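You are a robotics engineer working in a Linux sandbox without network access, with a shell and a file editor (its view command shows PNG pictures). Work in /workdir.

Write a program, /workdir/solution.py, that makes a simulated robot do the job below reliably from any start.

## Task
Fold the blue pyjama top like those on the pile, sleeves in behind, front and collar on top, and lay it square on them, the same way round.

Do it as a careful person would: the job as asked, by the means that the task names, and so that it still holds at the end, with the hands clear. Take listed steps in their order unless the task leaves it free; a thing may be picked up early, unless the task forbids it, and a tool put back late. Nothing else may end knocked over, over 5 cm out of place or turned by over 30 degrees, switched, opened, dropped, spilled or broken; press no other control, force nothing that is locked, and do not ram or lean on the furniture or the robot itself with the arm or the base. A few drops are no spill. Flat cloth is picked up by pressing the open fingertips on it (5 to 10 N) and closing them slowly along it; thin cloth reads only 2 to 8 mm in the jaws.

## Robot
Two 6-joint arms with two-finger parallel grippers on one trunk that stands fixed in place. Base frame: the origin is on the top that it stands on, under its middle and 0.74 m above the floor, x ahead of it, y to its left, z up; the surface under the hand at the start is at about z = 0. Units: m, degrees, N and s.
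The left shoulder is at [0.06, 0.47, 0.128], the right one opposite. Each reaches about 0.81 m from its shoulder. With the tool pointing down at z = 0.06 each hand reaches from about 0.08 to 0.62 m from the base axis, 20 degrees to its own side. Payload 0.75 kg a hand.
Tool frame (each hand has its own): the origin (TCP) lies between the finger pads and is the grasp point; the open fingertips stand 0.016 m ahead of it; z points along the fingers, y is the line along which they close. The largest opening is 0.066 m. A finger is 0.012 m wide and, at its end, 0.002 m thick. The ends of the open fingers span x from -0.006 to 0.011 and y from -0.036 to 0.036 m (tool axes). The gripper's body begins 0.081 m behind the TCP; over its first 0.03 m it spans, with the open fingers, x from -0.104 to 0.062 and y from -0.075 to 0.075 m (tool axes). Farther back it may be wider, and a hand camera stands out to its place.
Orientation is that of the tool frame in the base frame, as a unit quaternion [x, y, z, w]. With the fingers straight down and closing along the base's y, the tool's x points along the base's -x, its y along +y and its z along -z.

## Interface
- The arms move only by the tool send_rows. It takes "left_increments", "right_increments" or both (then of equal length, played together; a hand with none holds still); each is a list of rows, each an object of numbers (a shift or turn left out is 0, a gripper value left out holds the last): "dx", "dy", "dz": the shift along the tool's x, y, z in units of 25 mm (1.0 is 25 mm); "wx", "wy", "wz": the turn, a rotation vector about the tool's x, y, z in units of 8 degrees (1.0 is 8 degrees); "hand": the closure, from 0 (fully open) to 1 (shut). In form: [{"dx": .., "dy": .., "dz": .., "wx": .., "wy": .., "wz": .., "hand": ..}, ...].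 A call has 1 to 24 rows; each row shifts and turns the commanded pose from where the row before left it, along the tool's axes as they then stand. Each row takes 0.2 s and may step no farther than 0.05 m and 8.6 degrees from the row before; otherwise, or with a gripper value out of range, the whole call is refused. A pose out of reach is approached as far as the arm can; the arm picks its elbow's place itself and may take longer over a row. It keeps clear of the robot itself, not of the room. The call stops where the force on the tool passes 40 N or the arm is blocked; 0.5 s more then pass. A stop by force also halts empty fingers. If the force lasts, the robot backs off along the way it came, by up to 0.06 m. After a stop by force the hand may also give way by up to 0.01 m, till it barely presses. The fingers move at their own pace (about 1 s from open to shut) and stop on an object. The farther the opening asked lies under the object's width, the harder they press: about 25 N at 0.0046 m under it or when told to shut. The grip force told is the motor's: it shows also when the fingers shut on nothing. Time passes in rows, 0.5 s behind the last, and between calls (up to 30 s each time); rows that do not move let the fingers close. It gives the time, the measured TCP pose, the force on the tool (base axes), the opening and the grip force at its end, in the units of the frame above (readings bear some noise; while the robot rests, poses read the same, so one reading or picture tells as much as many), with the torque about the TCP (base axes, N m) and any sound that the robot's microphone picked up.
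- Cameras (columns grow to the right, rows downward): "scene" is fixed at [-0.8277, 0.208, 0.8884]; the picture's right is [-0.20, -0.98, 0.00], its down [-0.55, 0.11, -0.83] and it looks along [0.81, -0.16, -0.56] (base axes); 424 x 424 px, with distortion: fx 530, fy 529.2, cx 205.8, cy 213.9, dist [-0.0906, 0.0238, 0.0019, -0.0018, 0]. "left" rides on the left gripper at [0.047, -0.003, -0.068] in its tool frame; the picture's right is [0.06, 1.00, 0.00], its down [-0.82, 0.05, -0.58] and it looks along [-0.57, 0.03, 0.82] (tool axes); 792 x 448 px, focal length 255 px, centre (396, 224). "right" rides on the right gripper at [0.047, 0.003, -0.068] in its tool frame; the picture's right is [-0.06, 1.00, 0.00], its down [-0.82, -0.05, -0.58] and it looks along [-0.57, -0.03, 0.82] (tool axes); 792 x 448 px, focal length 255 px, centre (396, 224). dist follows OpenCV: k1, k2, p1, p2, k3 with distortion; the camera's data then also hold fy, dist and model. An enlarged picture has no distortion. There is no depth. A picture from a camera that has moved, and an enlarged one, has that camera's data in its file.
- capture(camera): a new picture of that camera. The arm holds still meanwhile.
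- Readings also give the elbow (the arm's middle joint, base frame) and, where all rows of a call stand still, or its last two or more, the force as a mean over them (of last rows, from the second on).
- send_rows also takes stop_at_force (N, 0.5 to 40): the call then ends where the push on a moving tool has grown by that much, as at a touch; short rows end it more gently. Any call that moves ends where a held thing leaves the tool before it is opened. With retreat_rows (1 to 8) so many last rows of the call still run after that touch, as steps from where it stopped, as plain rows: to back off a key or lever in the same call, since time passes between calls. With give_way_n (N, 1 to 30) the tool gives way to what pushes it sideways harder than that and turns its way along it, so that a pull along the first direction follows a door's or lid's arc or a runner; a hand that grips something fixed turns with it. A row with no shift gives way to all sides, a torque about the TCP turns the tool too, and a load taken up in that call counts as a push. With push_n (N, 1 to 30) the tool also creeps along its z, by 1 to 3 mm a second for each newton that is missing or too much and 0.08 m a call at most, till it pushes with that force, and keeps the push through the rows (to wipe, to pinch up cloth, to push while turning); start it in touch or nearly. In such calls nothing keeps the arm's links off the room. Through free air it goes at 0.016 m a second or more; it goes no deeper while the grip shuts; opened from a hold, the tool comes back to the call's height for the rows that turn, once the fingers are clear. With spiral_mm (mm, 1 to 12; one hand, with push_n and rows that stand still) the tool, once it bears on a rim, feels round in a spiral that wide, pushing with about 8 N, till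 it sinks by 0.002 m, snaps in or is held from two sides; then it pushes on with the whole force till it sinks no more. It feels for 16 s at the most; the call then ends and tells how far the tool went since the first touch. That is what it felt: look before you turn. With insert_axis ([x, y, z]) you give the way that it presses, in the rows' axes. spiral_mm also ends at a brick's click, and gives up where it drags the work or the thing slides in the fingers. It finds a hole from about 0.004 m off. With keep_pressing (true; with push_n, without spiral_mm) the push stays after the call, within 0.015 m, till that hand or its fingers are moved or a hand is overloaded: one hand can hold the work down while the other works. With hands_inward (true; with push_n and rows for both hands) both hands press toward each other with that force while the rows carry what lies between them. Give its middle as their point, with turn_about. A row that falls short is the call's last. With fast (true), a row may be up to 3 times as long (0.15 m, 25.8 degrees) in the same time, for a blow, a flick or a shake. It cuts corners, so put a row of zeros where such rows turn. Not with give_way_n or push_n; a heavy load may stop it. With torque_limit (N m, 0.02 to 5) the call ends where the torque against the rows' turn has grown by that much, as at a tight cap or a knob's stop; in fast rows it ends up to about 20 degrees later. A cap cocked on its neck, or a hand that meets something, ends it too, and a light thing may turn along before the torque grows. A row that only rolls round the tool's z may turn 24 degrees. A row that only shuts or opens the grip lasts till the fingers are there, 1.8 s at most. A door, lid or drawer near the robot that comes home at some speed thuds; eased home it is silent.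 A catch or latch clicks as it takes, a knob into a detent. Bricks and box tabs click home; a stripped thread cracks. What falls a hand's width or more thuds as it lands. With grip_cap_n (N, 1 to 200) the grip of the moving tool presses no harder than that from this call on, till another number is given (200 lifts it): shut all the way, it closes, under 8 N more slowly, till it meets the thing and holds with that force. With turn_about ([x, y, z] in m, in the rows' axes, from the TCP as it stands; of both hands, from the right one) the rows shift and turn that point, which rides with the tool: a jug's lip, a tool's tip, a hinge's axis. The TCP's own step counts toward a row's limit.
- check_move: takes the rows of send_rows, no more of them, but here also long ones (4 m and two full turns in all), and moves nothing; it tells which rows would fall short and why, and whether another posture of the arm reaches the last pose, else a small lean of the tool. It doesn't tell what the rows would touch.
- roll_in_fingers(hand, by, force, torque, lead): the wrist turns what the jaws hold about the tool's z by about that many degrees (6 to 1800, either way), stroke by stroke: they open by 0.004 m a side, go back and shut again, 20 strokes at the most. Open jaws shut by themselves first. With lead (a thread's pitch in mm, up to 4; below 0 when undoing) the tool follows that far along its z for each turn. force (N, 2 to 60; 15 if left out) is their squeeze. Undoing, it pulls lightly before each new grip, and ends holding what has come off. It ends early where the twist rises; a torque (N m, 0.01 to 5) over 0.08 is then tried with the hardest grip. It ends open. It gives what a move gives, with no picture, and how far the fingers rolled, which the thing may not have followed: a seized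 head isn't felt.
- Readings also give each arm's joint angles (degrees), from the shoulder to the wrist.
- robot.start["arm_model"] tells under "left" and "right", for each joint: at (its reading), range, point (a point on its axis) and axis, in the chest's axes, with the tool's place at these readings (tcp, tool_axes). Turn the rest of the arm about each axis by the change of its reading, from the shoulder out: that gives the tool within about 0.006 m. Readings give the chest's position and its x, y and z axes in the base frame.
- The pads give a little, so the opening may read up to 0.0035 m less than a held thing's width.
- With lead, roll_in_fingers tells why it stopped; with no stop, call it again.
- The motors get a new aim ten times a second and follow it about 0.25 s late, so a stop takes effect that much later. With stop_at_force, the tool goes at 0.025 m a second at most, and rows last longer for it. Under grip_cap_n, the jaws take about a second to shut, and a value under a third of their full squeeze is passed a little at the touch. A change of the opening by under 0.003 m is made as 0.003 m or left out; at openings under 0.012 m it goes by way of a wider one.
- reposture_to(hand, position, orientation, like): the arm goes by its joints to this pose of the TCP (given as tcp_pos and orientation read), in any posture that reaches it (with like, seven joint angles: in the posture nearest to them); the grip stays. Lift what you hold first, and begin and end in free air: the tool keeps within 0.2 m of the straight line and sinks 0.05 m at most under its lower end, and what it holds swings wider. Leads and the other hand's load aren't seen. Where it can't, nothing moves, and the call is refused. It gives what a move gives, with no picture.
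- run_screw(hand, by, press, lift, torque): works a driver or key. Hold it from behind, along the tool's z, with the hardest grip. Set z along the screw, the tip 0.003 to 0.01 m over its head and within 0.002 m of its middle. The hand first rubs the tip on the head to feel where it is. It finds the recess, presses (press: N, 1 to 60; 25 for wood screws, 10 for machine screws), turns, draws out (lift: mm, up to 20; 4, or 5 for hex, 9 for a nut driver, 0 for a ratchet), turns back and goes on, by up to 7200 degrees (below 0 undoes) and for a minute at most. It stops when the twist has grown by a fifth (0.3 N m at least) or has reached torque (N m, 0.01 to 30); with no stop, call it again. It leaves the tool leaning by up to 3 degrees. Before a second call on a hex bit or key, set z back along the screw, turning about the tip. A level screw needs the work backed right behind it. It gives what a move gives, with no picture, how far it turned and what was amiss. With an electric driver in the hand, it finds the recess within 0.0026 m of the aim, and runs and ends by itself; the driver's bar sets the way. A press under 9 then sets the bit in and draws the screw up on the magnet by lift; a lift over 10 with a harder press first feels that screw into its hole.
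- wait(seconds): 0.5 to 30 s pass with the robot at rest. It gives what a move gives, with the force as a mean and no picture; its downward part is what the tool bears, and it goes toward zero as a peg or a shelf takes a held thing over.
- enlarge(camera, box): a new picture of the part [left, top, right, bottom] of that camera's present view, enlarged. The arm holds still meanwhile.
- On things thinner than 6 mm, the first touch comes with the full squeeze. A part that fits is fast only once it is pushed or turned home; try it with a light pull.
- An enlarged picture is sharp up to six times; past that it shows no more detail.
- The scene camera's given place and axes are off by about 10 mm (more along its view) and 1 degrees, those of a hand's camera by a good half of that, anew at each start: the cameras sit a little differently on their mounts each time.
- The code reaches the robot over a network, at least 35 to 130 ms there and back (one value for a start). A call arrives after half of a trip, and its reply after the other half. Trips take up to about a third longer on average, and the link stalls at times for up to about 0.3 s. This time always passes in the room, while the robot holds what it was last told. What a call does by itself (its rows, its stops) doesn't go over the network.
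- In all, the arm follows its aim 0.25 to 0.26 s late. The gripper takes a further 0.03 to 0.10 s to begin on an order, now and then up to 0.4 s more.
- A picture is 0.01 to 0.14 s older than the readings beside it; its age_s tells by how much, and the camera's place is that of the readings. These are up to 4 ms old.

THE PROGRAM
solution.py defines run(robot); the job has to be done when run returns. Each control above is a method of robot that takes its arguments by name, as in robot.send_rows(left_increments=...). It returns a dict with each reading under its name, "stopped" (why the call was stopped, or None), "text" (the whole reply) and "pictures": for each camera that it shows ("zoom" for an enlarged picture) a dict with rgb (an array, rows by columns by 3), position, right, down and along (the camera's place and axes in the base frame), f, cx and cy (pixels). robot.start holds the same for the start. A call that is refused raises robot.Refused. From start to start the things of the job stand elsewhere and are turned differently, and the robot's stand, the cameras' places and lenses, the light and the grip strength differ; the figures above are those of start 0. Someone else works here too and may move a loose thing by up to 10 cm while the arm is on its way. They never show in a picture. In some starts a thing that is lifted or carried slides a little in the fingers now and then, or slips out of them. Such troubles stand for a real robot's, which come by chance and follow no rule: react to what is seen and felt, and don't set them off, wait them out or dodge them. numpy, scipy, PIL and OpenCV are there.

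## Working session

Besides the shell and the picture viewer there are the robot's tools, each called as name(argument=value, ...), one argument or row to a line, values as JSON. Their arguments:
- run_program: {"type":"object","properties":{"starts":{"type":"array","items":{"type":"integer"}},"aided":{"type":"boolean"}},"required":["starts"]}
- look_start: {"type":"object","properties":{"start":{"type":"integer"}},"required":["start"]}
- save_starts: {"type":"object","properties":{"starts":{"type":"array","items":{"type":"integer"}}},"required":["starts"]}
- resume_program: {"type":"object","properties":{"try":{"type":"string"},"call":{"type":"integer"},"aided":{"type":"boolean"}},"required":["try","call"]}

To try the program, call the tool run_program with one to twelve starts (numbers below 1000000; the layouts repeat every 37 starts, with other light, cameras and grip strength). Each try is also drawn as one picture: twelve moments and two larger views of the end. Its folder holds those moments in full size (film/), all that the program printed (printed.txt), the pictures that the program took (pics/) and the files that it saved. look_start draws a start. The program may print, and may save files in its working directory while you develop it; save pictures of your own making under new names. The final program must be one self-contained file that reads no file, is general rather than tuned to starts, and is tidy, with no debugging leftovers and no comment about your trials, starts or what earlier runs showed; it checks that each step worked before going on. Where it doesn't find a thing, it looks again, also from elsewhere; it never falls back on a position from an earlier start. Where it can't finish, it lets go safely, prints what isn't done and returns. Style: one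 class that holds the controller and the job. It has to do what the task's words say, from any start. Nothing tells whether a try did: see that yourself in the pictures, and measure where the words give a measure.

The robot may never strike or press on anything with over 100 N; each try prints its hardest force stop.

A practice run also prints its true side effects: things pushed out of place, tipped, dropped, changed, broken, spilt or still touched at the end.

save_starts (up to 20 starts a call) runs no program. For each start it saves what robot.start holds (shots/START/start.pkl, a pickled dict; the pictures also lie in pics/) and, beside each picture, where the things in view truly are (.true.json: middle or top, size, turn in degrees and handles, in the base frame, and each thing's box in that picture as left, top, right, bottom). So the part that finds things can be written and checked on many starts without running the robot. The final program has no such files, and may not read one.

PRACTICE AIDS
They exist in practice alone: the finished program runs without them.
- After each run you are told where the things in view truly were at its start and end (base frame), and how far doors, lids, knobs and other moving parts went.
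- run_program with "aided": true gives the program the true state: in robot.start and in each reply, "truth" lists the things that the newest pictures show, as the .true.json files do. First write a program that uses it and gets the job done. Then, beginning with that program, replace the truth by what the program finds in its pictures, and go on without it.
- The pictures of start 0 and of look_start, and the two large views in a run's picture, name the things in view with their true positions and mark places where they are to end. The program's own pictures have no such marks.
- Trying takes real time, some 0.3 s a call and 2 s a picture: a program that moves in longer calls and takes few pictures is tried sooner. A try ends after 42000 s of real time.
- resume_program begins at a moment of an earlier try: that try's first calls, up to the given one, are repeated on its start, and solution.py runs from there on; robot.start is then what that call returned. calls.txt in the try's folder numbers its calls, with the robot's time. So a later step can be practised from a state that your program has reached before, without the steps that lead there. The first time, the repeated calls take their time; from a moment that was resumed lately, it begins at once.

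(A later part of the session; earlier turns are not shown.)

```bash
cd /workdir && cat src/b_ctrl.py
```

```text
class Folder:
    """The arms' controller and the folding job."""

    def __init__(self, robot):
        self.robot = robot
        self.state = robot.start
        self.errors = {hand: np.zeros(12) for hand in SIDES}
        self.command = {hand: self.read_pose(hand) for hand in SIDES}
        self.lead = {hand: np.zeros(6) for hand in SIDES}  # how far the joints' commands run ahead of their aims
        self.seat = {}
        for hand in SIDES:
            p, axes = self.command[hand]
            picture = robot.start["pictures"][hand]
            self.seat[hand] = (axes.T @ (picture["position"] - p), axes.T @ self.camera_axes(picture))
        self.white = {hand: None for hand in SIDES}
        self.brightest = {hand: np.zeros((448, 792), np.float32) for hand in SIDES}
        self.pile = None  # x, y and yaw of the pile as last seen
        self.pile_home = None  # where the pile belongs
        self.sights = []  # for each place at which the pile has stood, the sights of its print
        self.side = 1  # the sign of y on the pile's side of the table
        self.edge = WORK_DEPTH  # x of the table's far edge
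        self.cloth = np.zeros(MAP_SHAPE, bool)  # the cells that the blue top covered at the last look
        self.mosaic = None  # the table from above at that look
        self.push_table = None  # see push_styles

    # ------------------------------------------------------------------- poses

    def read_pose(self, hand):
        return (np.array(self.state[hand + "_tcp_pos"], float),
                Rotation.from_quat(self.state[hand + "_orientation"]).as_matrix())

    def true_joints(self, hand, pose):
        q = inverse(hand, *pose)
        if np.isnan(q).any():
            q = np.array(self.state[hand + "_joint angles"])[[0, 1, 3, 4, 5, 6]]
        return q + self.errors[hand][:6]

    def pose(self, hand):
        """Where the hand truly is."""
        return forward(hand, self.true_joints(hand, self.read_pose(hand)))

    def aim(self, hand):
        """Where the hand is meant to be, in true terms."""
        return forward(hand, self.true_joints(hand, self.command[hand]) - self.lead[hand])

    def gap(self, hand):
        return self.state[hand + "_finger_gap"]

    @staticmethod
    def cheapest(hand, p, axes, cost):
        """Of many poses, the one of least cost that the arm reaches."""
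        p, axes = np.broadcast_to(p, axes.shape[:-1]).reshape(-1, 3), axes.reshape(-1, 3, 3)
        cost = np.where(reaches(hand, p, axes), np.ravel(cost), np.inf)
        if not np.isfinite(cost).any():
            raise RuntimeError(f"the {hand} hand cannot reach {p[0].round(2)}")
        return p[cost.argmin()], axes[cost.argmin()]

    def nearest(self, hand, p, axes):
        """The pose, leant over as little as the arm demands."""
        tilt, swing = np.meshgrid(np.arange(0, 112, 2.0), np.arange(-180, 180, 30.0))
        toward = rot(2, heading(p - SHOULDER[hand]) + swing)
        turned = toward @ rot(1, -tilt) @ np.swapaxes(toward, -1, -2) @ axes
        return self.cheapest(hand, p, turned, tilt * (1 + 0.3 * np.abs(np.sin(np.radians(swing)))))

    def facing(self, hand, p, lean=0.0):
        """A pose in the arm's own plane that leans outward by about lean."""
        return self.nearest(hand, np.asarray(p, float), tool(heading(p - SHOULDER[hand]), lean))

    def home(self, hand):
        return self.facing(hand, [0.30, 0.36 * SIGN[hand], 0.32])

    def aside(self, hand):
        return self.facing(hand, [0.33, 0.52 * SIGN[hand], 0.36], 20)

    def lifted(self, hands, height):
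        return {hand: self.nearest(hand, self.aim(hand)[0] + height * UP, self.aim(hand)[1]) for hand in hands}

    @staticmethod
    def fingertip_offers(hand, place, along, lean, play, roll=0):
        """Poses and costs for fingertips at a place that lean along a heading and close across it, give or take play."""
        yaw, tilt, flip = (a.ravel() for a in np.meshgrid(np.arange(-play, play + 1, 10.0), np.arange(-40, 56, 5.0), [0, 180]))
        p, axes = touching(place[:2], tool(along + yaw, tilt, roll + flip), place[2])
        cost = np.abs(tilt - lean) + 0.5 * np.abs(yaw) + 0.15 * np.abs(inverse(hand, p, axes)[..., 5])
        return p, axes, np.where(reaches(hand, p + 0.07 * UP, axes), 20 * cost, np.inf)

    @staticmethod
    def pair(offers):
        """Of each hand's offers (positions, axes, costs), the cheapest two that are in reach and clear of each other."""
        poses, costs = {}, {}
        for hand, (p, axes, cost) in offers.items():
            lowest = (arm_balls(hand, p, axes)[0][..., 2] - BALL_RADII).min(-1)
            cost = cost + 8 * (45 - inverse(hand, p, axes)[:, 2]).clip(0) ** 2
            order = np.argsort(cost)
            order = order[(reaches(hand, p, axes) & (lowest > np.minimum(p[:, 2] - 0.03, 0.12)))[order]]
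            order = np.r_[order[:30], order[30:430:8]]
            poses[hand], costs[hand] = (p[order], axes[order]), cost[order]
        room = separation([part[:, None] for part in poses["left"]], poses["right"])
        total = np.where(room > 0.022, costs["left"][:, None] + costs["right"], np.inf)
        if not np.isfinite(total).any():
            raise RuntimeError("the hands cannot reach there together")
        chosen = np.unravel_index(total.argmin(), total.shape)
        return {hand: (poses[hand][0][index], poses[hand][1][index]) for hand, index in zip(SIDES, chosen)}

    def carrying(self, holds, before):
        """Poses that hold cloth at points, like those before. Each hand is to lean along a heading by a given angle.

        Leaning otherwise twists the cloth in its plane, so a hand short of reach rather cants to the side.
        """
        lean, cant, yaw = (a.ravel() for a in np.meshgrid(np.arange(-40, 106, 5.0), np.arange(-100, 101, 5.0), [-14, 0, 14]))
        offers = {}
        for hand, (point, along, wanted, weight) in holds.items():
            axes = rot(2, along + yaw) @ rot(0, cant) @ tool(0, lean)
            turn = np.degrees(Rotation.from_matrix(before[hand][1].T @ axes).magnitude())
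            cost = weight * (lean - wanted) ** 2 + 0.5 * cant ** 2 + 4 * yaw ** 2 + 0.4 * turn ** 2
            offers[hand] = (point - 0.008 * axes[..., 2], axes, cost)
        return self.pair(offers)

    # ------------------------------------------------------------------ motion

    def play(self, paths, grip=None, **options):
        """Send each hand through its true poses, one a row. Tells whether it got there."""
        rows = {hand: np.array([inverse(hand, *pose) for pose in path]) for hand, path in paths.items()}
        if any(np.isnan(q).any() for q in rows.values()):
            raise RuntimeError("a hand's way leaves its reach")
        count = len(next(iter(rows.values())))
        closure = [None] * count if grip is None else np.broadcast_to(grip, count)
        for first in range(0, count, 24):
            increments = {hand + "_increments": [self.row(hand, q, shut) for q, shut in
                                                 zip(rows[hand][first:first + 24], closure[first:])] for hand in rows}
            self.state = self.robot.send_rows(**increments, **options)
            if not self.follow(paths):
                return False
        return True

    def row(self, hand, q, closure):
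        """The row that takes an arm to true joint angles, leading each joint by as much as it trails."""
        change = (2 * (q - inverse(hand, *self.aim(hand)))).clip(-FRICTION / 2, FRICTION / 2)
        self.lead[hand] = (self.lead[hand] + change).clip(-FRICTION, FRICTION)
        pose = forward(hand, q - self.errors[hand][:6] + self.lead[hand])
        p, axes = self.command[hand]
        shift = axes.T @ (pose[0] - p) / 0.025
        turn = Rotation.from_matrix(axes.T @ pose[1]).as_rotvec(degrees=True) / 8
        self.command[hand] = pose
        row = dict(zip(("dx", "dy", "dz", "wx", "wy", "wz"), map(float, (*shift, *turn))))
        return row if closure is None else dict(row, hand=float(closure))

    def follow(self, hands):
        """Take over the measured pose as the command where the robot has done so."""
        astray = any(np.linalg.norm(self.read_pose(hand)[0] - self.command[hand][0]) > 0.045 for hand in hands)
        if self.state["stopped"] or astray or "measured one" in self.state["text"]:
            for hand in hands:
                self.command[hand], self.lead[hand] = self.read_pose(hand), np.zeros(6)
            return False
        return True

    @staticmethod
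    def swinging(hand, start, end):
        """A curve (from 0..1 to poses) on which the joints turn evenly."""
        qa, qb = inverse(hand, *start), inverse(hand, *end)
        return lambda t: forward(hand, qa + t[:, None] * (qb - qa))

    def straight(self, hand, start, end):
        """A curve on which the TCP keeps to a line."""
        spin = Rotation.from_matrix(start[1].T @ end[1]).as_rotvec()

        def curve(t):
            axes = start[1] @ Rotation.from_rotvec(t[:, None] * spin).as_matrix()
            if np.linalg.norm(spin) > np.radians(75):
                axes = self.swinging(hand, start, end)(t)[1]
            return start[0] + t[:, None] * (end[0] - start[0]), axes
        return curve

    def route(self, goals, shape, step=0.04, turn=7.2):
        """Rows through successive goals ({hand: pose}), none longer than step and turn."""
        now = {hand: self.aim(hand) for hand in SIDES if any(hand in goal for goal in goals)}
        paths = {hand: [] for hand in now}
        fine = np.linspace(0, 1, 25)
        for goal in goals:
            curves = {hand: shape(hand, now[hand], goal.get(hand, now[hand])) for hand in now}
            effort = np.full(len(fine) - 1, 1e-9)
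            for p, axes in (curve(fine) for curve in curves.values()):
                angle = np.degrees(Rotation.from_matrix(np.swapaxes(axes[:-1], 1, 2) @ axes[1:]).magnitude())
                effort = np.max([effort, np.linalg.norm(np.diff(p, axis=0), axis=1) / step, angle / turn], axis=0)
            total = np.r_[0, np.cumsum(effort)]
            times = np.interp(np.linspace(0, total[-1], int(np.ceil(total[-1])) + 1)[1:], total, fine)
            for hand in now:
                paths[hand] += zip(*curves[hand](times))
                now[hand] = paths[hand][-1]
        return paths

    def move(self, *goals, step=0.04, grip=None):
        return self.play(self.route(goals, self.straight, step), grip)

    def stacked(self, paths):
        """Each hand's positions and axes along its way, from where it is now."""
        return {hand: [np.array(part) for part in zip(self.aim(hand), *paths.get(hand, []))] for hand in SIDES}

    def is_free(self, paths):
        """Whether ways keep off the robot, off each other and above the things on the table."""
        poses = self.stacked(paths)
        rooms = [separation(poses["left"], poses["right"]) - 0.03]
        for hand in paths:
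            centres = arm_balls(hand, *poses[hand])[0]
            rooms += [clearance(hand, *poses[hand]) - 0.012, (centres[..., 2] - BALL_RADII).min(-1) - 0.125,
                      WORK_DEPTH - (centres[..., 0] + BALL_RADII).max(-1)]
        return all(room.min() > min(0, room[0], room[-1]) - 0.008 for room in rooms) and rooms[0][-1] > -0.02

    def travel(self, goal, grip=None):
        """Go through free air: at once, one hand after the other, or by way of home; fast if the arms keep apart."""
        for _ in range(3):
            singles = [{hand: pose} for hand, pose in goal.items()]
            homes = {hand: self.home(hand) for hand in SIDES}
            plans = list(itertools.product(([goal], singles, singles[::-1], [homes, goal]), (self.swinging, self.straight)))
            plan = next((plan for plan in plans if self.is_free(self.route(*plan))), plans[-2])
            fast = bool(separation(*self.stacked(self.route(*plan)).values()).min() > 0.06)
            paths = self.route(*plan, 0.08, 17.0) if fast else self.route(*plan)
            if self.play({hand: path + path[-1:] for hand, path in paths.items()}, grip, fast=fast):
                return
        raise RuntimeError("the arms are blocked")

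    def hold_still(self, hands, closure, **options):
        return self.play({hand: [self.aim(hand)] * len(closure) for hand in hands}, closure, **options)

    def press(self, hands, closure, force):
        """Push the fingertips down while the jaws take the given closures."""
        before = {hand: self.command[hand] for hand in hands}
        if self.hold_still(hands, closure, push_n=force):
            for hand, (p, axes) in before.items():
                self.command[hand] = (p + axes[:, 2] * ((self.read_pose(hand)[0] - p) @ axes[:, 2] + 0.008), axes)

    def feel_along(self, hand, way, axes):
        """Lead the fingertips through points one by one, making up for the distance by which the hand trails."""
        lead = np.zeros(3)
        for point in way:
            goal = touching(point[:2], axes, point[2])[0]
            self.move({hand: self.nearest(hand, goal + lead, axes)}, step=0.02)
            lead = (lead + 0.7 * (goal - self.pose(hand)[0])).clip(-0.014, 0.014)

    def holding(self):
        return all(self.gap(hand) > HELD for hand in SIDES)

    def carry(self, goals, step):
        """Move what both hands hold through poses; after a stop, on to the last one. Tells whether they still hold it."""
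        if not self.move(*goals, step=step) and self.holding():
            self.move(goals[-1], step=step)
        return self.holding()

    def pinch(self, poses, openings, nudges, force=6.0, least=HELD):
        """Press on the poses and gather cloth. Tells whether both hands hold enough.

        A hand that does not tries again from the next opening, with its spot moved by its nudge.
        """
        hands = list(poses)
        self.travel({hand: self.nearest(hand, p + 0.1 * UP, axes) for hand, (p, axes) in poses.items()},
                    closure_for(openings[0]))
        for attempt, opening in enumerate(openings):
            start = closure_for(opening)
            if attempt:
                self.hold_still(hands, [start])
            spots = {hand: poses[hand][0] + at(attempt * nudges[hand], 0.0) for hand in hands}
            self.move({hand: self.nearest(hand, spots[hand] + 0.022 * UP, poses[hand][1]) for hand in hands}, step=0.03)
            lag = {hand: (spots[hand] - self.pose(hand)[0]).clip(-0.008, 0.008) for hand in hands}
            self.move({hand: self.nearest(hand, spots[hand] + at(lag[hand], 0.002), poses[hand][1]) for hand in hands})
            self.press(hands, np.r_[np.full(4, start), np.linspace(start, 1, 2 + int(opening / 0.018))[1:]], force)
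            if any(self.gap(hand) > 0.012 for hand in hands):
                self.hold_still(hands, [1.0, 1.0])
            hands = [hand for hand in hands if self.gap(hand) < least]
            if not hands:
                break
        return not hands

    def release(self, opening, rise=0.09):
        self.hold_still(SIDES, np.full(2, closure_for(opening)))
        self.move(self.lifted(SIDES, rise))

    # ----------------------------------------------------------------- cameras

    @staticmethod
    def camera_axes(picture):
        return Rotation.from_matrix(np.c_[picture["right"], picture["down"], picture["along"]]).as_matrix()

    def camera(self, hand, q, errors):
        """True place and axes of a hand's camera for joint readings q."""
        p, axes = forward(hand, q + errors[:6])
        place, turn = self.seat[hand]
        return p + axes @ (place + errors[6:9] / 1000), axes @ turn @ Rotation.from_rotvec(errors[9:], True).as_matrix()

    def look(self, hand, box=None):
        """A picture of a hand's camera, whole or a box enlarged, with the camera's true pose."""
        if box is None:
            picture = self.robot.capture(camera=hand)["pictures"][hand]
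        else:
            picture = self.robot.enlarge(camera=hand, box=box)["pictures"]["zoom"]
        axes = self.camera_axes(picture) @ self.seat[hand][1].T
        q = self.true_joints(hand, (picture["position"] - axes @ self.seat[hand][0], axes)) - self.errors[hand][:6]
        view = dict(hand=hand, q=q, rgb=picture["rgb"], f=picture["f"],
                    centre=np.array([picture["cx"], picture["cy"]]) - 0.5)
        view["origin"], view["axes"] = self.camera(hand, q, self.errors[hand])
        view["white"] = self.table_colour(view)
        return view

    def settle_at(self, poses):
        """Come to rest in free air, where the readings also show how the command has drifted."""
        self.travel(poses, 0.0)
        self.state = self.robot.wait(seconds=0.5)
        for hand in poses:
            told, read = inverse(hand, *self.command[hand]), inverse(hand, *self.read_pose(hand))
            self.command[hand] = forward(hand, told + 0.25 * np.nan_to_num(read + self.lead[hand] - told))

    def table_colour(self, view):
        """The bare table's colour in a picture; its last known colour if too little of it shows."""
        rows, cols = np.mgrid[2:view["rgb"].shape[0]:4, 2:view["rgb"].shape[1]:4]
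        spots = on_plane(view, np.stack([cols, rows], -1))
        rgb = view["rgb"][rows, cols].astype(np.float32) + 1
        known = self.white[view["hand"]]
        tint = rgb / (1.0 if known is None else known / known.max())
        grey = tint.max(-1) < (1.35 if known is None else 1.15) * tint.min(-1)
        grey &= (np.abs(spots[..., 0] - 0.18) < 0.18) & (np.abs(spots[..., 1]) < 0.6)
        grey &= rgb.mean(-1) > 0.5 * np.percentile(rgb.mean(-1), 90)
        if grey.sum() > 500:
            self.white[view["hand"]] = np.median(rgb[grey], axis=0)
        elif known is None:
            return np.percentile(rgb, 85, axis=(0, 1)).astype(np.float32)
        return self.white[view["hand"]]

    @staticmethod
    def box_around(pixels, margin):
        """The smallest box of the picture's shape that holds the pixels."""
        low, high = np.min(pixels, 0) - margin, np.max(pixels, 0) + margin
        size = np.array([792, 448]) * np.clip(((high - low) / [792, 448]).max(), 0.2, 1.0)
        corner = np.clip((low + high - size) / 2, 0, [792, 448] - size)
        return [int(round(v)) for v in (*corner, *(corner + size))]

    def poses_that_show(self, hand, place, radius):
        """Joint angles, drawn at random, at which the camera sees a disc on the table clear of the fingers."""
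        random = np.random.default_rng(0)
        p = random.uniform([0.12, -0.16, 0.16], [0.44, 0.62, 0.44], (30000, 3)) * [1, SIGN[hand], 1]
        axes = tool(heading(p - SHOULDER[hand]) + random.uniform(-60, 60, len(p)), random.uniform(-35, 45, len(p)),
                    random.uniform(-120, 120, len(p)))
        rim = place + at(radius * direction(np.arange(0, 360, 90)), 0.0)
        eye = p + axes @ self.seat[hand][0]
        seen = (rim - eye[:, None]) @ axes @ self.seat[hand][1]
        u, v = np.moveaxis(seen[..., :2] / np.maximum(seen[..., 2:], 1e-3), -1, 0)
        shows = ((np.abs(u) < 1.2) & (v > -0.82) & ((v < -0.25) | (np.abs(u) < 0.4 + 0.3 * v)) & (v < 0.6)).all(-1)
        shows &= (eye - place)[:, 2] > 0.5 * np.linalg.norm(eye - place, axis=1)
        p, axes = p[shows], axes[shows]
        q = inverse(hand, p, axes)
        easy = (q[:, 4] > 20) & (np.abs(q[:, 3]) < 60) & (np.abs(q[:, 5]) < 130) & ((p - HAND * axes[..., 2])[:, 0] > 0.15)
        return q[easy & reaches(hand, p, axes, 0.04)]

    # ------------------------------------------------------------- calibration

    def sight_pile(self, hand):
        """Picture the pile. Gives its rough place and, if they show, its stars' pixels."""
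        view = self.look(hand)
        self.brightest[hand] = np.maximum(self.brightest[hand], sum(colours(view)) / 3)
        pink = largest_blob(closed(pink_mask(colours(view)), 2))
        if pink.sum() < 250:
            return None, None
        pixels = np.argwhere(pink)[:, ::-1]
        place = on_plane(view, pixels, 0.045).mean(0)
        view = self.look(hand, self.box_around(pixels, 8))
        match = match_stars(view, largest_blob(pink_mask(colours(view))), 0.048)
        if match is None:
            return place, None
        return place, dict(view, rgb=None, stars=match[0], pixels=match[1])

    def find_pile(self):
        """Search the table with both cameras for the pile."""
        for x, y, yaw in ((0.30, 0.34, -10), (0.20, 0.25, -20), (0.40, 0.45, 0), (0.32, 0.15, -60)):
            self.travel({hand: (np.array([x, y * SIGN[hand], 0.33]), tool(yaw * SIGN[hand], -2)) for hand in SIDES}, 0)
            places = [self.sight_pile(hand)[0] for hand in SIDES]
            places = [place for place in places if place is not None]
            if places:
                return max(places, key=lambda place: abs(place[1]))
        raise RuntimeError("no pile is in sight")

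    @staticmethod
    def star_points(pile):
        return STARS @ rot(2, pile[2]).T + [pile[0], pile[1], 0.0]

    def star_rays(self, hand, q, errors, points):
        origin, axes = self.camera(hand, q, errors)
        v = (points - origin) @ axes
        return v[:, :2] / v[:, 2:]

    def telling_poses(self, hand, place, count, batch):
        """Poses, out of a batch of those that show the pile, that together tell most about the arm's errors."""
        points = self.star_points([place[0], place[1], 0.0])
        offers = []
        for q in self.poses_that_show(hand, place, 0.1)[batch::3][:100]:
            base = self.star_rays(hand, q, np.zeros(12), points)
            slope = [self.star_rays(hand, q, 0.01 * e * ERROR_SPREAD, points) - base for e in np.eye(12)]
            slope += [self.star_rays(hand, q, np.zeros(12), points + 0.001 * e) - base for e in np.eye(3)[:2]]
            slope = np.array(slope).reshape(14, -1) / 0.01 / 0.003
            offers.append((q, slope @ slope.T))
        chosen, knowledge = [], np.eye(14)
        while offers and len(chosen) < count:
            q, gain = offers.pop(int(np.argmax([np.linalg.slogdet(knowledge + gain)[1] for _, gain in offers])))
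            chosen.append(q)
            knowledge = knowledge + gain
        ordered = [inverse(hand, *self.aim(hand))]
        while chosen:
            ordered.append(chosen.pop(int(np.argmin([np.abs(q - ordered[-1]).max() for q in chosen]))))
        return [forward(hand, q) for q in ordered[1:]]

    def fit_errors(self):
        """Fit both arms' errors and the pile's poses to all sights. Gives the latest sights' misses in degrees."""
        tips = {hand: finger_tips(self.brightest[hand]) for hand in SIDES}
        x = np.zeros(24)
        for first, *_ in self.sights:
            yaw, shift = fit_rigid(STARS[first["stars"], :2], on_plane(first, first["pixels"], 0.048)[:, :2])
            x = np.r_[x, shift, yaw]

        def misses(x):
            errors = dict(zip(SIDES, x[:24].reshape(2, 12)))
            return [self.star_rays(s["hand"], s["q"], errors[s["hand"]], self.star_points(pile)[s["stars"]])
                    - (s["pixels"] - s["centre"]) / s["f"]
                    for pile, sights in zip(x[24:].reshape(-1, 3), self.sights) for s in sights]

        def residuals(x):
            parts = [miss.ravel() / 0.003 for miss in misses(x)] + [x[:24] / np.tile(ERROR_SPREAD, 2)]
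            for hand, errors in zip(SIDES, x[:24].reshape(2, 12)):
                if tips[hand] is not None:
                    place, turn = self.seat[hand]
                    v = (FINGER_TIPS - place - errors[6:9] / 1000) @ turn
                    v = v @ Rotation.from_rotvec(errors[9:], True).as_matrix()
                    seen = (tips[hand] - [395.5, 223.5]) / 255.3
                    parts.append((v[:, :2] / v[:, 2:] - seen).ravel() / 0.006)
            return np.concatenate(parts)

        for loss in ("linear", "soft_l1"):
            x = least_squares(residuals, x, loss=loss, f_scale=2.0, x_scale="jac", max_nfev=30).x
        self.errors = dict(zip(SIDES, x[:24].reshape(2, 12)))
        self.pile_home, self.pile = x[24:27], x[-3:]
        return np.array([np.degrees(np.abs(miss).mean()) for miss in misses(x)[-len(self.sights[-1]):]])

    def gather_sights(self, place, sights):
        """Look at the print on the pile from many poses of each arm."""
        for hand in sorted(SIDES, key=lambda hand: -SIGN[hand] * place[1]):
            self.travel({OTHER[hand]: self.aside(OTHER[hand]), hand: self.home(hand)})
            for batch, count in enumerate((7, 3, 3)):
                for pose in self.telling_poses(hand, place, count, batch):
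                    self.settle_at({hand: pose})
                    sights += filter(None, self.sight_pile(hand)[1:])
                if sights:
                    self.fit_errors()
                    place = at(self.pile, 0.045)
                if sum(sight["hand"] == hand for sight in sights) >= 6:
                    break

    def calibrate(self):
        """Learn where hands, cameras and the pile truly are, from the pile where it now stands."""
        before = self.errors
        for attempt in range(3):
            place = at(self.pile, 0.045) if self.sights and not attempt else self.find_pile()
            sights = []
            self.sights.append(sights)
            self.gather_sights(place, sights)
            if sights:
                good = [sight for sight, miss in zip(sights, self.fit_errors()) if miss < 0.3]
                if len(good) >= len(sights) - 2 and all(sum(s["hand"] == hand for s in good) >= 3 for hand in SIDES):
                    sights[:] = good
                    self.fit_errors()
                    return
            self.sights.pop()
            self.errors = before
        raise RuntimeError("the cameras cannot be calibrated on the pile")

    # ------------------------------------------------------ the table from above

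    def from_above(self, view, z):
        """A picture laid onto the map of the table: its colours, and where it shows anything."""
        pixels, depth = project(view, at(MAP, z))
        pixels = pixels.astype(np.float32)
        rgb = cv2.remap(view["rgb"].astype(np.float32) / view["white"], pixels, None, cv2.INTER_LINEAR)
        free = (~grown(self.brightest[view["hand"]] < 0.55, 4)).astype(np.uint8)
        shown = cv2.remap(free, pixels, None, cv2.INTER_NEAREST) > 0
        return rgb, shown & (depth > 0.05) & (pixels > 1).all(-1) & (pixels < [790, 446]).all(-1)

    def overlook(self, hand, spot):
        """A pose whose camera sees a band along x through the spot, clear of the fingers."""
        tilt, height, back = np.meshgrid(np.arange(-4, 56, 4), np.arange(0.32, 0.53, 0.03), [0.0, 0.04, 0.08, 0.12])
        axes = tool(-90 * SIGN[hand], tilt)
        ray = axes @ rot(1, -8) @ UP
        p = at(spot + back[..., None] * unit([0.28, 0.25 * SIGN[hand]] - spot), 0.0)
        p = p + ray * (height / ray[..., 2])[..., None] - axes @ self.seat[hand][0]
        return self.cheapest(hand, p, axes, np.abs(tilt) - 120 * height + 500 * back)

    def survey(self, centre):
        """Map the table from above around a spot, each cell from its steepest view, and find the blue top on it."""
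        steepest, mosaic = np.zeros(MAP_SHAPE), np.zeros(MAP_SHAPE + (3,), np.float32)
        bare = np.zeros(MAP_SHAPE, bool)
        for inner in SIDES:
            offsets = {hand: SIGN[hand] * (0.08 if hand == inner else 0.31) for hand in SIDES}
            self.settle_at({hand: self.overlook(hand, centre + np.array([0.0, offsets[hand]])) for hand in SIDES})
            for hand in SIDES:
                view = self.look(hand)
                rgb, shown = self.from_above(view, 0.004)
                steep = shown * view["origin"][2] / np.linalg.norm(MAP - view["origin"][:2], axis=2).clip(0.05)
                steep[grown(opened((rgb.max(2) < 0.3) & ~blue_mask(rgb), 4), 3)] *= 0.01
                mosaic[steep > steepest] = rgb[steep > steepest]
                steepest = np.maximum(steepest, steep)
                bare |= (steep > 1.2) & (rgb.min(2) > 0.4) & ~grown(solid(blue_mask(rgb) | ~shown), 2)
        self.cloth = largest_blob(opened(solid(blue_mask(mosaic)) & ~bare, 2))
        self.mosaic = mosaic

    def overhead(self, hand, place, height):
        """A pose whose camera looks down on a place from straight above, or nearly, between the open fingers."""
        yaw, tilt, far = np.meshgrid(np.arange(0, 360, 15.0), np.arange(0, 40, 3.0), height + np.array([0, -0.03, -0.06]))
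        toward = rot(2, heading(place - SHOULDER[hand]))
        axes = toward @ rot(1, -tilt) @ toward.T @ tool(yaw, 16)
        p = place - far[..., None] * (axes @ rot(1, -16) @ UP) - axes @ self.seat[hand][0]
        q = inverse(hand, p, axes)
        return self.cheapest(hand, p, axes, tilt - 150 * far + 0.04 * (np.abs(q[..., 3]) + np.abs(q[..., 5])))
```

```bash
cd /workdir && cat src/c1_push.py src/c2_spread.py
```

```text
    # -------------------------------------------------------- sliding the pile

    def viewpoint(self, hand, radius):
        """Poses from which a hand looks steeply down on the pile, with the other one out of its way."""
        place = at(self.pile, PILE_TOP)
        q = self.poses_that_show(hand, place, radius)
        if not len(q):
            return {hand: self.home(hand)}
        p, axes = forward(hand, q)
        slant = np.linalg.norm((p + axes @ self.seat[hand][0] - place)[:, :2], axis=1) / p[:, 2]
        best = np.argmin(slant + np.abs(q - inverse(hand, *self.aim(hand))).max(1) / 400)
        return {hand: (p[best], axes[best]), OTHER[hand]: self.aside(OTHER[hand])}

    def locate_pile(self, hand):
        """See where the pile now stands by its outline, from more than one side if need be."""
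        for viewer, radius in ((hand, 0.14), (hand, 0.18), (OTHER[hand], 0.16)):
            self.settle_at(self.viewpoint(viewer, radius))
            rgb, shown = self.from_above(self.look(viewer), 0.045 if self.cloth.any() else 0.07)
            inside = pink_mask(np.moveaxis(rgb, -1, 0)) | green_mask(rgb) | (blue_mask(rgb) & ~self.cloth.any())
            found = fit_square(solid(inside & shown), shown & ~grown(self.cloth, 5), self.pile)
            if found is not None:
                self.pile = found
                return
        raise RuntimeError("the pile is not in sight")

    def push_styles(self, tips):
        """For fingertip poses (x, y, heading), a bit for each of the PUSH_STYLES in which a hand can stand there."""
        corner, size, shape = np.array([-0.12, -0.7, 0.0]), np.array([0.02, 0.02, 15.0]), (33, 71, 24)
        if self.push_table is None:
            grid = np.moveaxis(np.indices(shape), 0, -1) * size + corner
            self.push_table = np.zeros(shape, np.uint8)
            for bit, (hand, style) in enumerate(PUSH_STYLES):
                fit = [reaches(hand, *pushing_pose(drawn_back(grid, back), style, z), 0.018)
                       for back, z in ((0.0, PUSH_LEVEL), PUSH_ABOVE)]
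                self.push_table[fit[0] & fit[1]] |= 1 << bit
            self.push_table[[0, -1]] = self.push_table[:, [0, -1]] = 0
        x, y, turn = np.moveaxis(np.rint((tips - corner) / size).astype(int), -1, 0)
        return self.push_table[x.clip(0, shape[0] - 1), y.clip(0, shape[1] - 1), turn % shape[2]]

    def pile_room(self):
        """A function that tells how much room piles have from everything else and from the table's edge."""
        taken = self.cloth | (np.linalg.norm(MAP, axis=2) < POST_FOOT[0]) | (np.abs(MAP[..., 0] - 0.24) > 0.31)
        for hand in SIDES:
            taken |= np.linalg.norm(MAP - SHOULDER[hand][:2], axis=2) < ARM_BASE[0] - 0.01
        distance = CELL * (ndimage.distance_transform_edt(~taken) - ndimage.distance_transform_edt(taken))
        rim = np.array([(a, b) for a in np.linspace(-1, 1, 5) for b in np.linspace(-1, 1, 5) if 1 in (abs(a), abs(b))])

        def room(piles):
            points = piles[..., None, :2] + HALF * rim @ rot(2, -piles[..., 2])[..., :2, :2]
            return np.minimum(on_map(distance, points).min(-1), self.edge - 0.07 - piles[..., 0])
        return room

    def push_options(self, goal):
        """A function that tells where each of the PUSHES takes piles, and in which styles it can be made, if any."""
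        room, off_cloth = self.pile_room(), ~grown(self.cloth, 22)

        def options(piles):
            ends, tips = pushed(piles[..., None, None, None, :], *PUSHES)
            tips[..., 0, :] = drawn_back(tips[..., 0, :], PUSH_RUN_UP)
            styles = np.bitwise_and.accumulate(self.push_styles(tips) * on_map(off_cloth, tips), axis=-1)
            margin = np.minimum(np.minimum(room(piles), room(goal)) - 0.003, 0.022)[..., None, None, None]
            styles[styles > 0] *= room(ends[styles > 0]) > np.broadcast_to(margin, styles.shape)[styles > 0]
            return ends, np.bitwise_and.accumulate(styles, axis=-1) * (PUSHES[2] > 0.02)
        return options

    def push_planner(self, goal):
        """A function that gives a pile's best push toward the goal (side, curve, length, styles), or None.

        Each pose is given the cost of what is left to do from there, allowing for pushes that stray.
        """
        options, effort = self.push_options(goal), 1 + 2 * PUSHES[2]
        size, shape = np.array([0.02, 0.02, 7.5]), np.array([22, 32, 41])
        middle = np.array([0.25, 0.28 * self.side, goal[2]])

        def place(piles):
            return np.moveaxis(at(piles - middle, wrap(piles[..., 2] - goal[2])) / size + (shape - 1) / 2, -1, 0)

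        def leaving(piles):
            return np.minimum((pose_miss(piles, goal) / 0.015) ** 3, 40)

        poses = middle + size * (np.moveaxis(np.indices(shape), 0, -1) - (shape - 1) / 2)
        links = [np.where(styles, np.ravel_multi_index(np.rint(place(ends)).astype(int), shape, "clip"), -1)
                 for ends, styles in map(options, poses)]
        costs, cramped = np.full(shape, np.inf), 3.0 * (self.pile_room()(poses) < 0.012)
        for _ in range(14):
            pushing = [(effort + np.append(costs, np.inf)[link]).min((-1, -2, -3)) for link in links]
            costs = ndimage.gaussian_filter(np.minimum(leaving(poses), cramped + pushing), 0.55)

        def plan(pile):
            ends, styles = options(pile)
            ahead = ndimage.map_coordinates(costs, place(ends), order=1, mode="nearest")
            cost = np.where(styles, effort + np.minimum(ahead, leaving(ends) + 1), np.inf)
            best = np.unravel_index(cost.argmin(), cost.shape)
            return (*(part[best] for part in PUSHES), styles[best]) if cost[best] < leaving(pile) else None
        return plan

    def push(self, side, curve, length, styles):
        """Slide the pile along an arc with the tips of the open fingers. Gives the hand that did it."""
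        tips = pushed(self.pile, side, curve, np.linspace(0, length + PUSH_GIVE[0], 2 + int(length / 0.02)))[1]
        tips[1:, 2] += curve * PUSH_GIVE[1]
        low = [drawn_back(tips[0], PUSH_RUN_UP), *tips, drawn_back(tips[-1], PUSH_RUN_UP)]
        way = np.array([drawn_back(low[0], PUSH_ABOVE[0]), *low, drawn_back(low[-1], PUSH_ABOVE[0])])
        levels = np.r_[PUSH_ABOVE[1], np.full(len(low), PUSH_LEVEL), PUSH_ABOVE[1]]
        offers = []
        for bit, (hand, style) in enumerate(PUSH_STYLES):
            if int(styles) >> bit & 1:
                p, axes = pushing_pose(way, style, levels)
                reach = np.linalg.norm(p - SHOULDER[hand], axis=1).max()
                offers.append((10 * (~reaches(hand, p, axes, 0.008)).sum() + reach + 0.08 * (bit // 2), hand, p, axes))
        _, hand, p, axes = min(offers, key=lambda offer: offer[0])
        poses = [{hand: self.nearest(hand, *pose)} for pose in zip(p, axes)]
        self.travel({**poses[0], OTHER[hand]: self.aside(OTHER[hand])}, 0.0)
        self.move(poses[1], step=0.03)
        self.move(*poses[2:-1], step=0.02)
        self.move(poses[-1])
        self.pile = pushed(self.pile, side, curve, length)[0]
        return hand

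    def slide_pile(self, goal):
        """Push the pile to a pose, looking at it after every push. Tells whether it got there."""
        plan = self.push_planner(goal)
        for near_enough in np.linspace(0.016, 0.036, 14):
            push = plan(self.pile)
            if push is None or pose_miss(self.pile, goal) < near_enough:
                break
            self.locate_pile(self.push(*push))
        return pose_miss(self.pile, goal) < 0.04

    def stand(self):
        """Where the pile stands while the top is folded: in both hands' reach, its collar toward the middle."""
        return np.array([min(0.265 - 0.008 * self.side, self.edge - 0.12), 0.205 * self.side, 90.0 + 90.0 * self.side])

    def stage_pile(self):
        """Slide the pile to its stand, unless it is there or the top is in the way. Tells whether it moved."""
        room, heaped = self.pile_room()(self.stand()), self.cloth.sum() * CELL ** 2 < 0.05
        if pose_miss(self.pile, self.stand()) < 0.03 or room < (0.03 if heaped else -0.025):
            return False
        self.slide_pile(self.stand() + [0, self.side * np.clip(0.012 - room, 0, 0.012), 0])
        if len(self.sights) < 2:
            self.calibrate()
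        return True

    # ------------------------------------------------------- spreading the top

    def find_top(self):
        """Look for the blue top all over the table, then at it from right above."""
        for y in (-0.1, 0.1, -0.25):
            if self.cloth.sum() * CELL ** 2 < 0.008:
                self.survey(np.array([0.3, y * self.side]))
        if self.cloth.sum() * CELL ** 2 < 0.008:
            raise RuntimeError("the blue top is not in sight")
        self.survey(MAP[self.cloth].mean(0).clip([0.2, -0.2], [0.3, 0.2]))

    def take_cuffs(self):
        """Pinch the cloth at its two farthest ends, keeping off the edges of the pile and of the table."""
        from_pile = np.abs((MAP - self.pile[:2]) @ rot(2, self.pile[2])[:2, :2]).max(-1) - HALF
        free = self.cloth & (np.abs(from_pile + 0.002) > 0.017) & (MAP[..., 0] < self.edge - 0.015)
        if free.sum() * CELL ** 2 < 0.004:
            raise RuntimeError("the blue top cannot be picked up where it lies")
        spots = dict(zip(SIDES, farthest_spots(free)))
        inward = {hand: unit(spots[OTHER[hand]] - spots[hand]) for hand in SIDES}
        poses = self.pair({hand: self.fingertip_offers(hand, at(spot, PILE_TOP * (on_map(from_pile, spot) < 0)),
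                                                       heading(inward[hand]), 20, 40) for hand, spot in spots.items()})
        return self.pinch(poses, (0.066, 0.066), {hand: 0.018 * inward[hand] for hand in SIDES}, 3.5)

    def clothesline(self, x, y, z, half, lean=15):
        return {hand: self.facing(hand, [x, y + SIGN[hand] * half, z], lean) for hand in SIDES}

    def stretch(self, y):
        """Lift the cloth and draw it out between the hands, unless it pulls at them. Tells if both still hold it."""
        self.move(self.lifted(SIDES, 0.06), self.clothesline(0.3, y, 0.25, 0.15, 30), step=0.042)
        for half in (0.21, 0.25, 0.285, 0.315, HALF_SPAN):
            if not self.holding():
                return False
            self.move(self.clothesline(0.32, y, min(0.42, half + 0.12), half, 40), step=0.042)
            if sum(SIGN[hand] * (self.aim(hand)[0] - self.pose(hand)[0])[1] for hand in SIDES) > 0.024:
                return False
        return self.holding()

    def spread(self, toward):
        """Hang the top by its cuffs and lay it down doubled over, its collar toward +x or -x."""
        y, hem = -0.115 * self.side, min(0.16, self.edge - 0.27) if toward < 0 else min(0.48, self.edge - 0.02)
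        way = [self.clothesline(max(hem - toward * on, 0.125), y, z, HALF_SPAN) for on, z in SPREAD_WAY]
        way.append(self.clothesline(hem - toward * 0.22, y - 0.06 * self.side, 0.09, 0.26))
        if self.take_cuffs() and self.stretch(y) and self.carry(way[:1], 0.04):
            self.carry(way[1:], 0.035)
        self.let_go()

    def see_top(self, toward):
        self.survey(np.array([0.3, -0.115 * self.side]))
        return measure_top(self.cloth, self.mosaic, np.array([toward, 0.0]))

    def align(self, top):
        """Draw the yoke over the body by both sides of its collar, till that lies at the hem."""
        along, shift = top["axes"][:, 0], top["length"] - top["star"] - COLLAR
        yaw, tilt, roll = (a.ravel() for a in np.meshgrid([-10, 0, 10], np.arange(-40, 41, 5.0), [0, 180]))
        offers, nudges = {}, {}
        for out in (top["axes"][:, 1], -top["axes"][:, 1]):
            hand = SIDES[int(out[1] < 0)]
            spot = top["origin"] + (top["star"] + NECK_PINCH[0]) * along + NECK_PINCH[1] * out
            p, axes = touching(spot, tool(heading(-out) + yaw, tilt, roll))
            offers[hand] = (p, axes, tilt ** 2 + yaw ** 2 + 0.05 * inverse(hand, p, axes)[:, 5] ** 2)
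            nudges[hand] = 0.004 * out - 0.006 * along
        if self.pinch(self.pair(offers), NECK_OPENINGS, nudges, NECK_FORCE):
            poses = {hand: self.aim(hand) for hand in SIDES}
            self.move(*[{hand: self.nearest(hand, at(p[:2] + on * along + [0, 0.003 * SIGN[hand]], z), axes)
                         for hand, (p, axes) in poses.items()}
                        for on, z in ((0, 0.07), (shift - 0.01, 0.066), (shift + 0.008, 0.024))], step=0.025)
        self.release(0.03)

    def lay_out(self):
        """Spread the top and even it up, looking at it after every step and starting over if need be.

        Gives its measures.
        """
        toward = -self.side
        for attempt in range(7):
            self.find_top()
            self.spread(toward)
            top = self.see_top(toward)
            for _ in range(3):
                if top and top["length"] - top["star"] - COLLAR > 0.018:
                    self.align(top)
                    top = self.see_top(toward)
            if self.stage_pile():
                top = self.see_top(toward)
            smooth = top and top["length"] + top["star"] > SMOOTH_LENGTH - 0.003 * attempt
            if smooth and pose_miss(self.pile, self.stand()) < 0.045:
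                return top
            if big_star(self.cloth, self.mosaic) is None and self.cloth.sum() * CELL ** 2 > 0.07:
                toward = -toward
        raise RuntimeError("the blue top does not come to lie flat")

    def let_go(self):
        """Open the hands and lift them clear; what they hold up in the air is first lowered beside the pile."""
        if any(self.gap(hand) < 0.02 and self.aim(hand)[0][2] > 0.15 for hand in SIDES):
            half = max(abs(self.aim("left")[0][1] - self.aim("right")[0][1]) / 2, 0.1)
            self.move(self.clothesline(0.27, -0.12 * self.side, self.aim("left")[0][2].clip(0.3, 0.45), min(half, 0.2)),
                      self.clothesline(0.27, -0.14 * self.side, 0.12, min(half, 0.2)))
        self.release(0.066)
```

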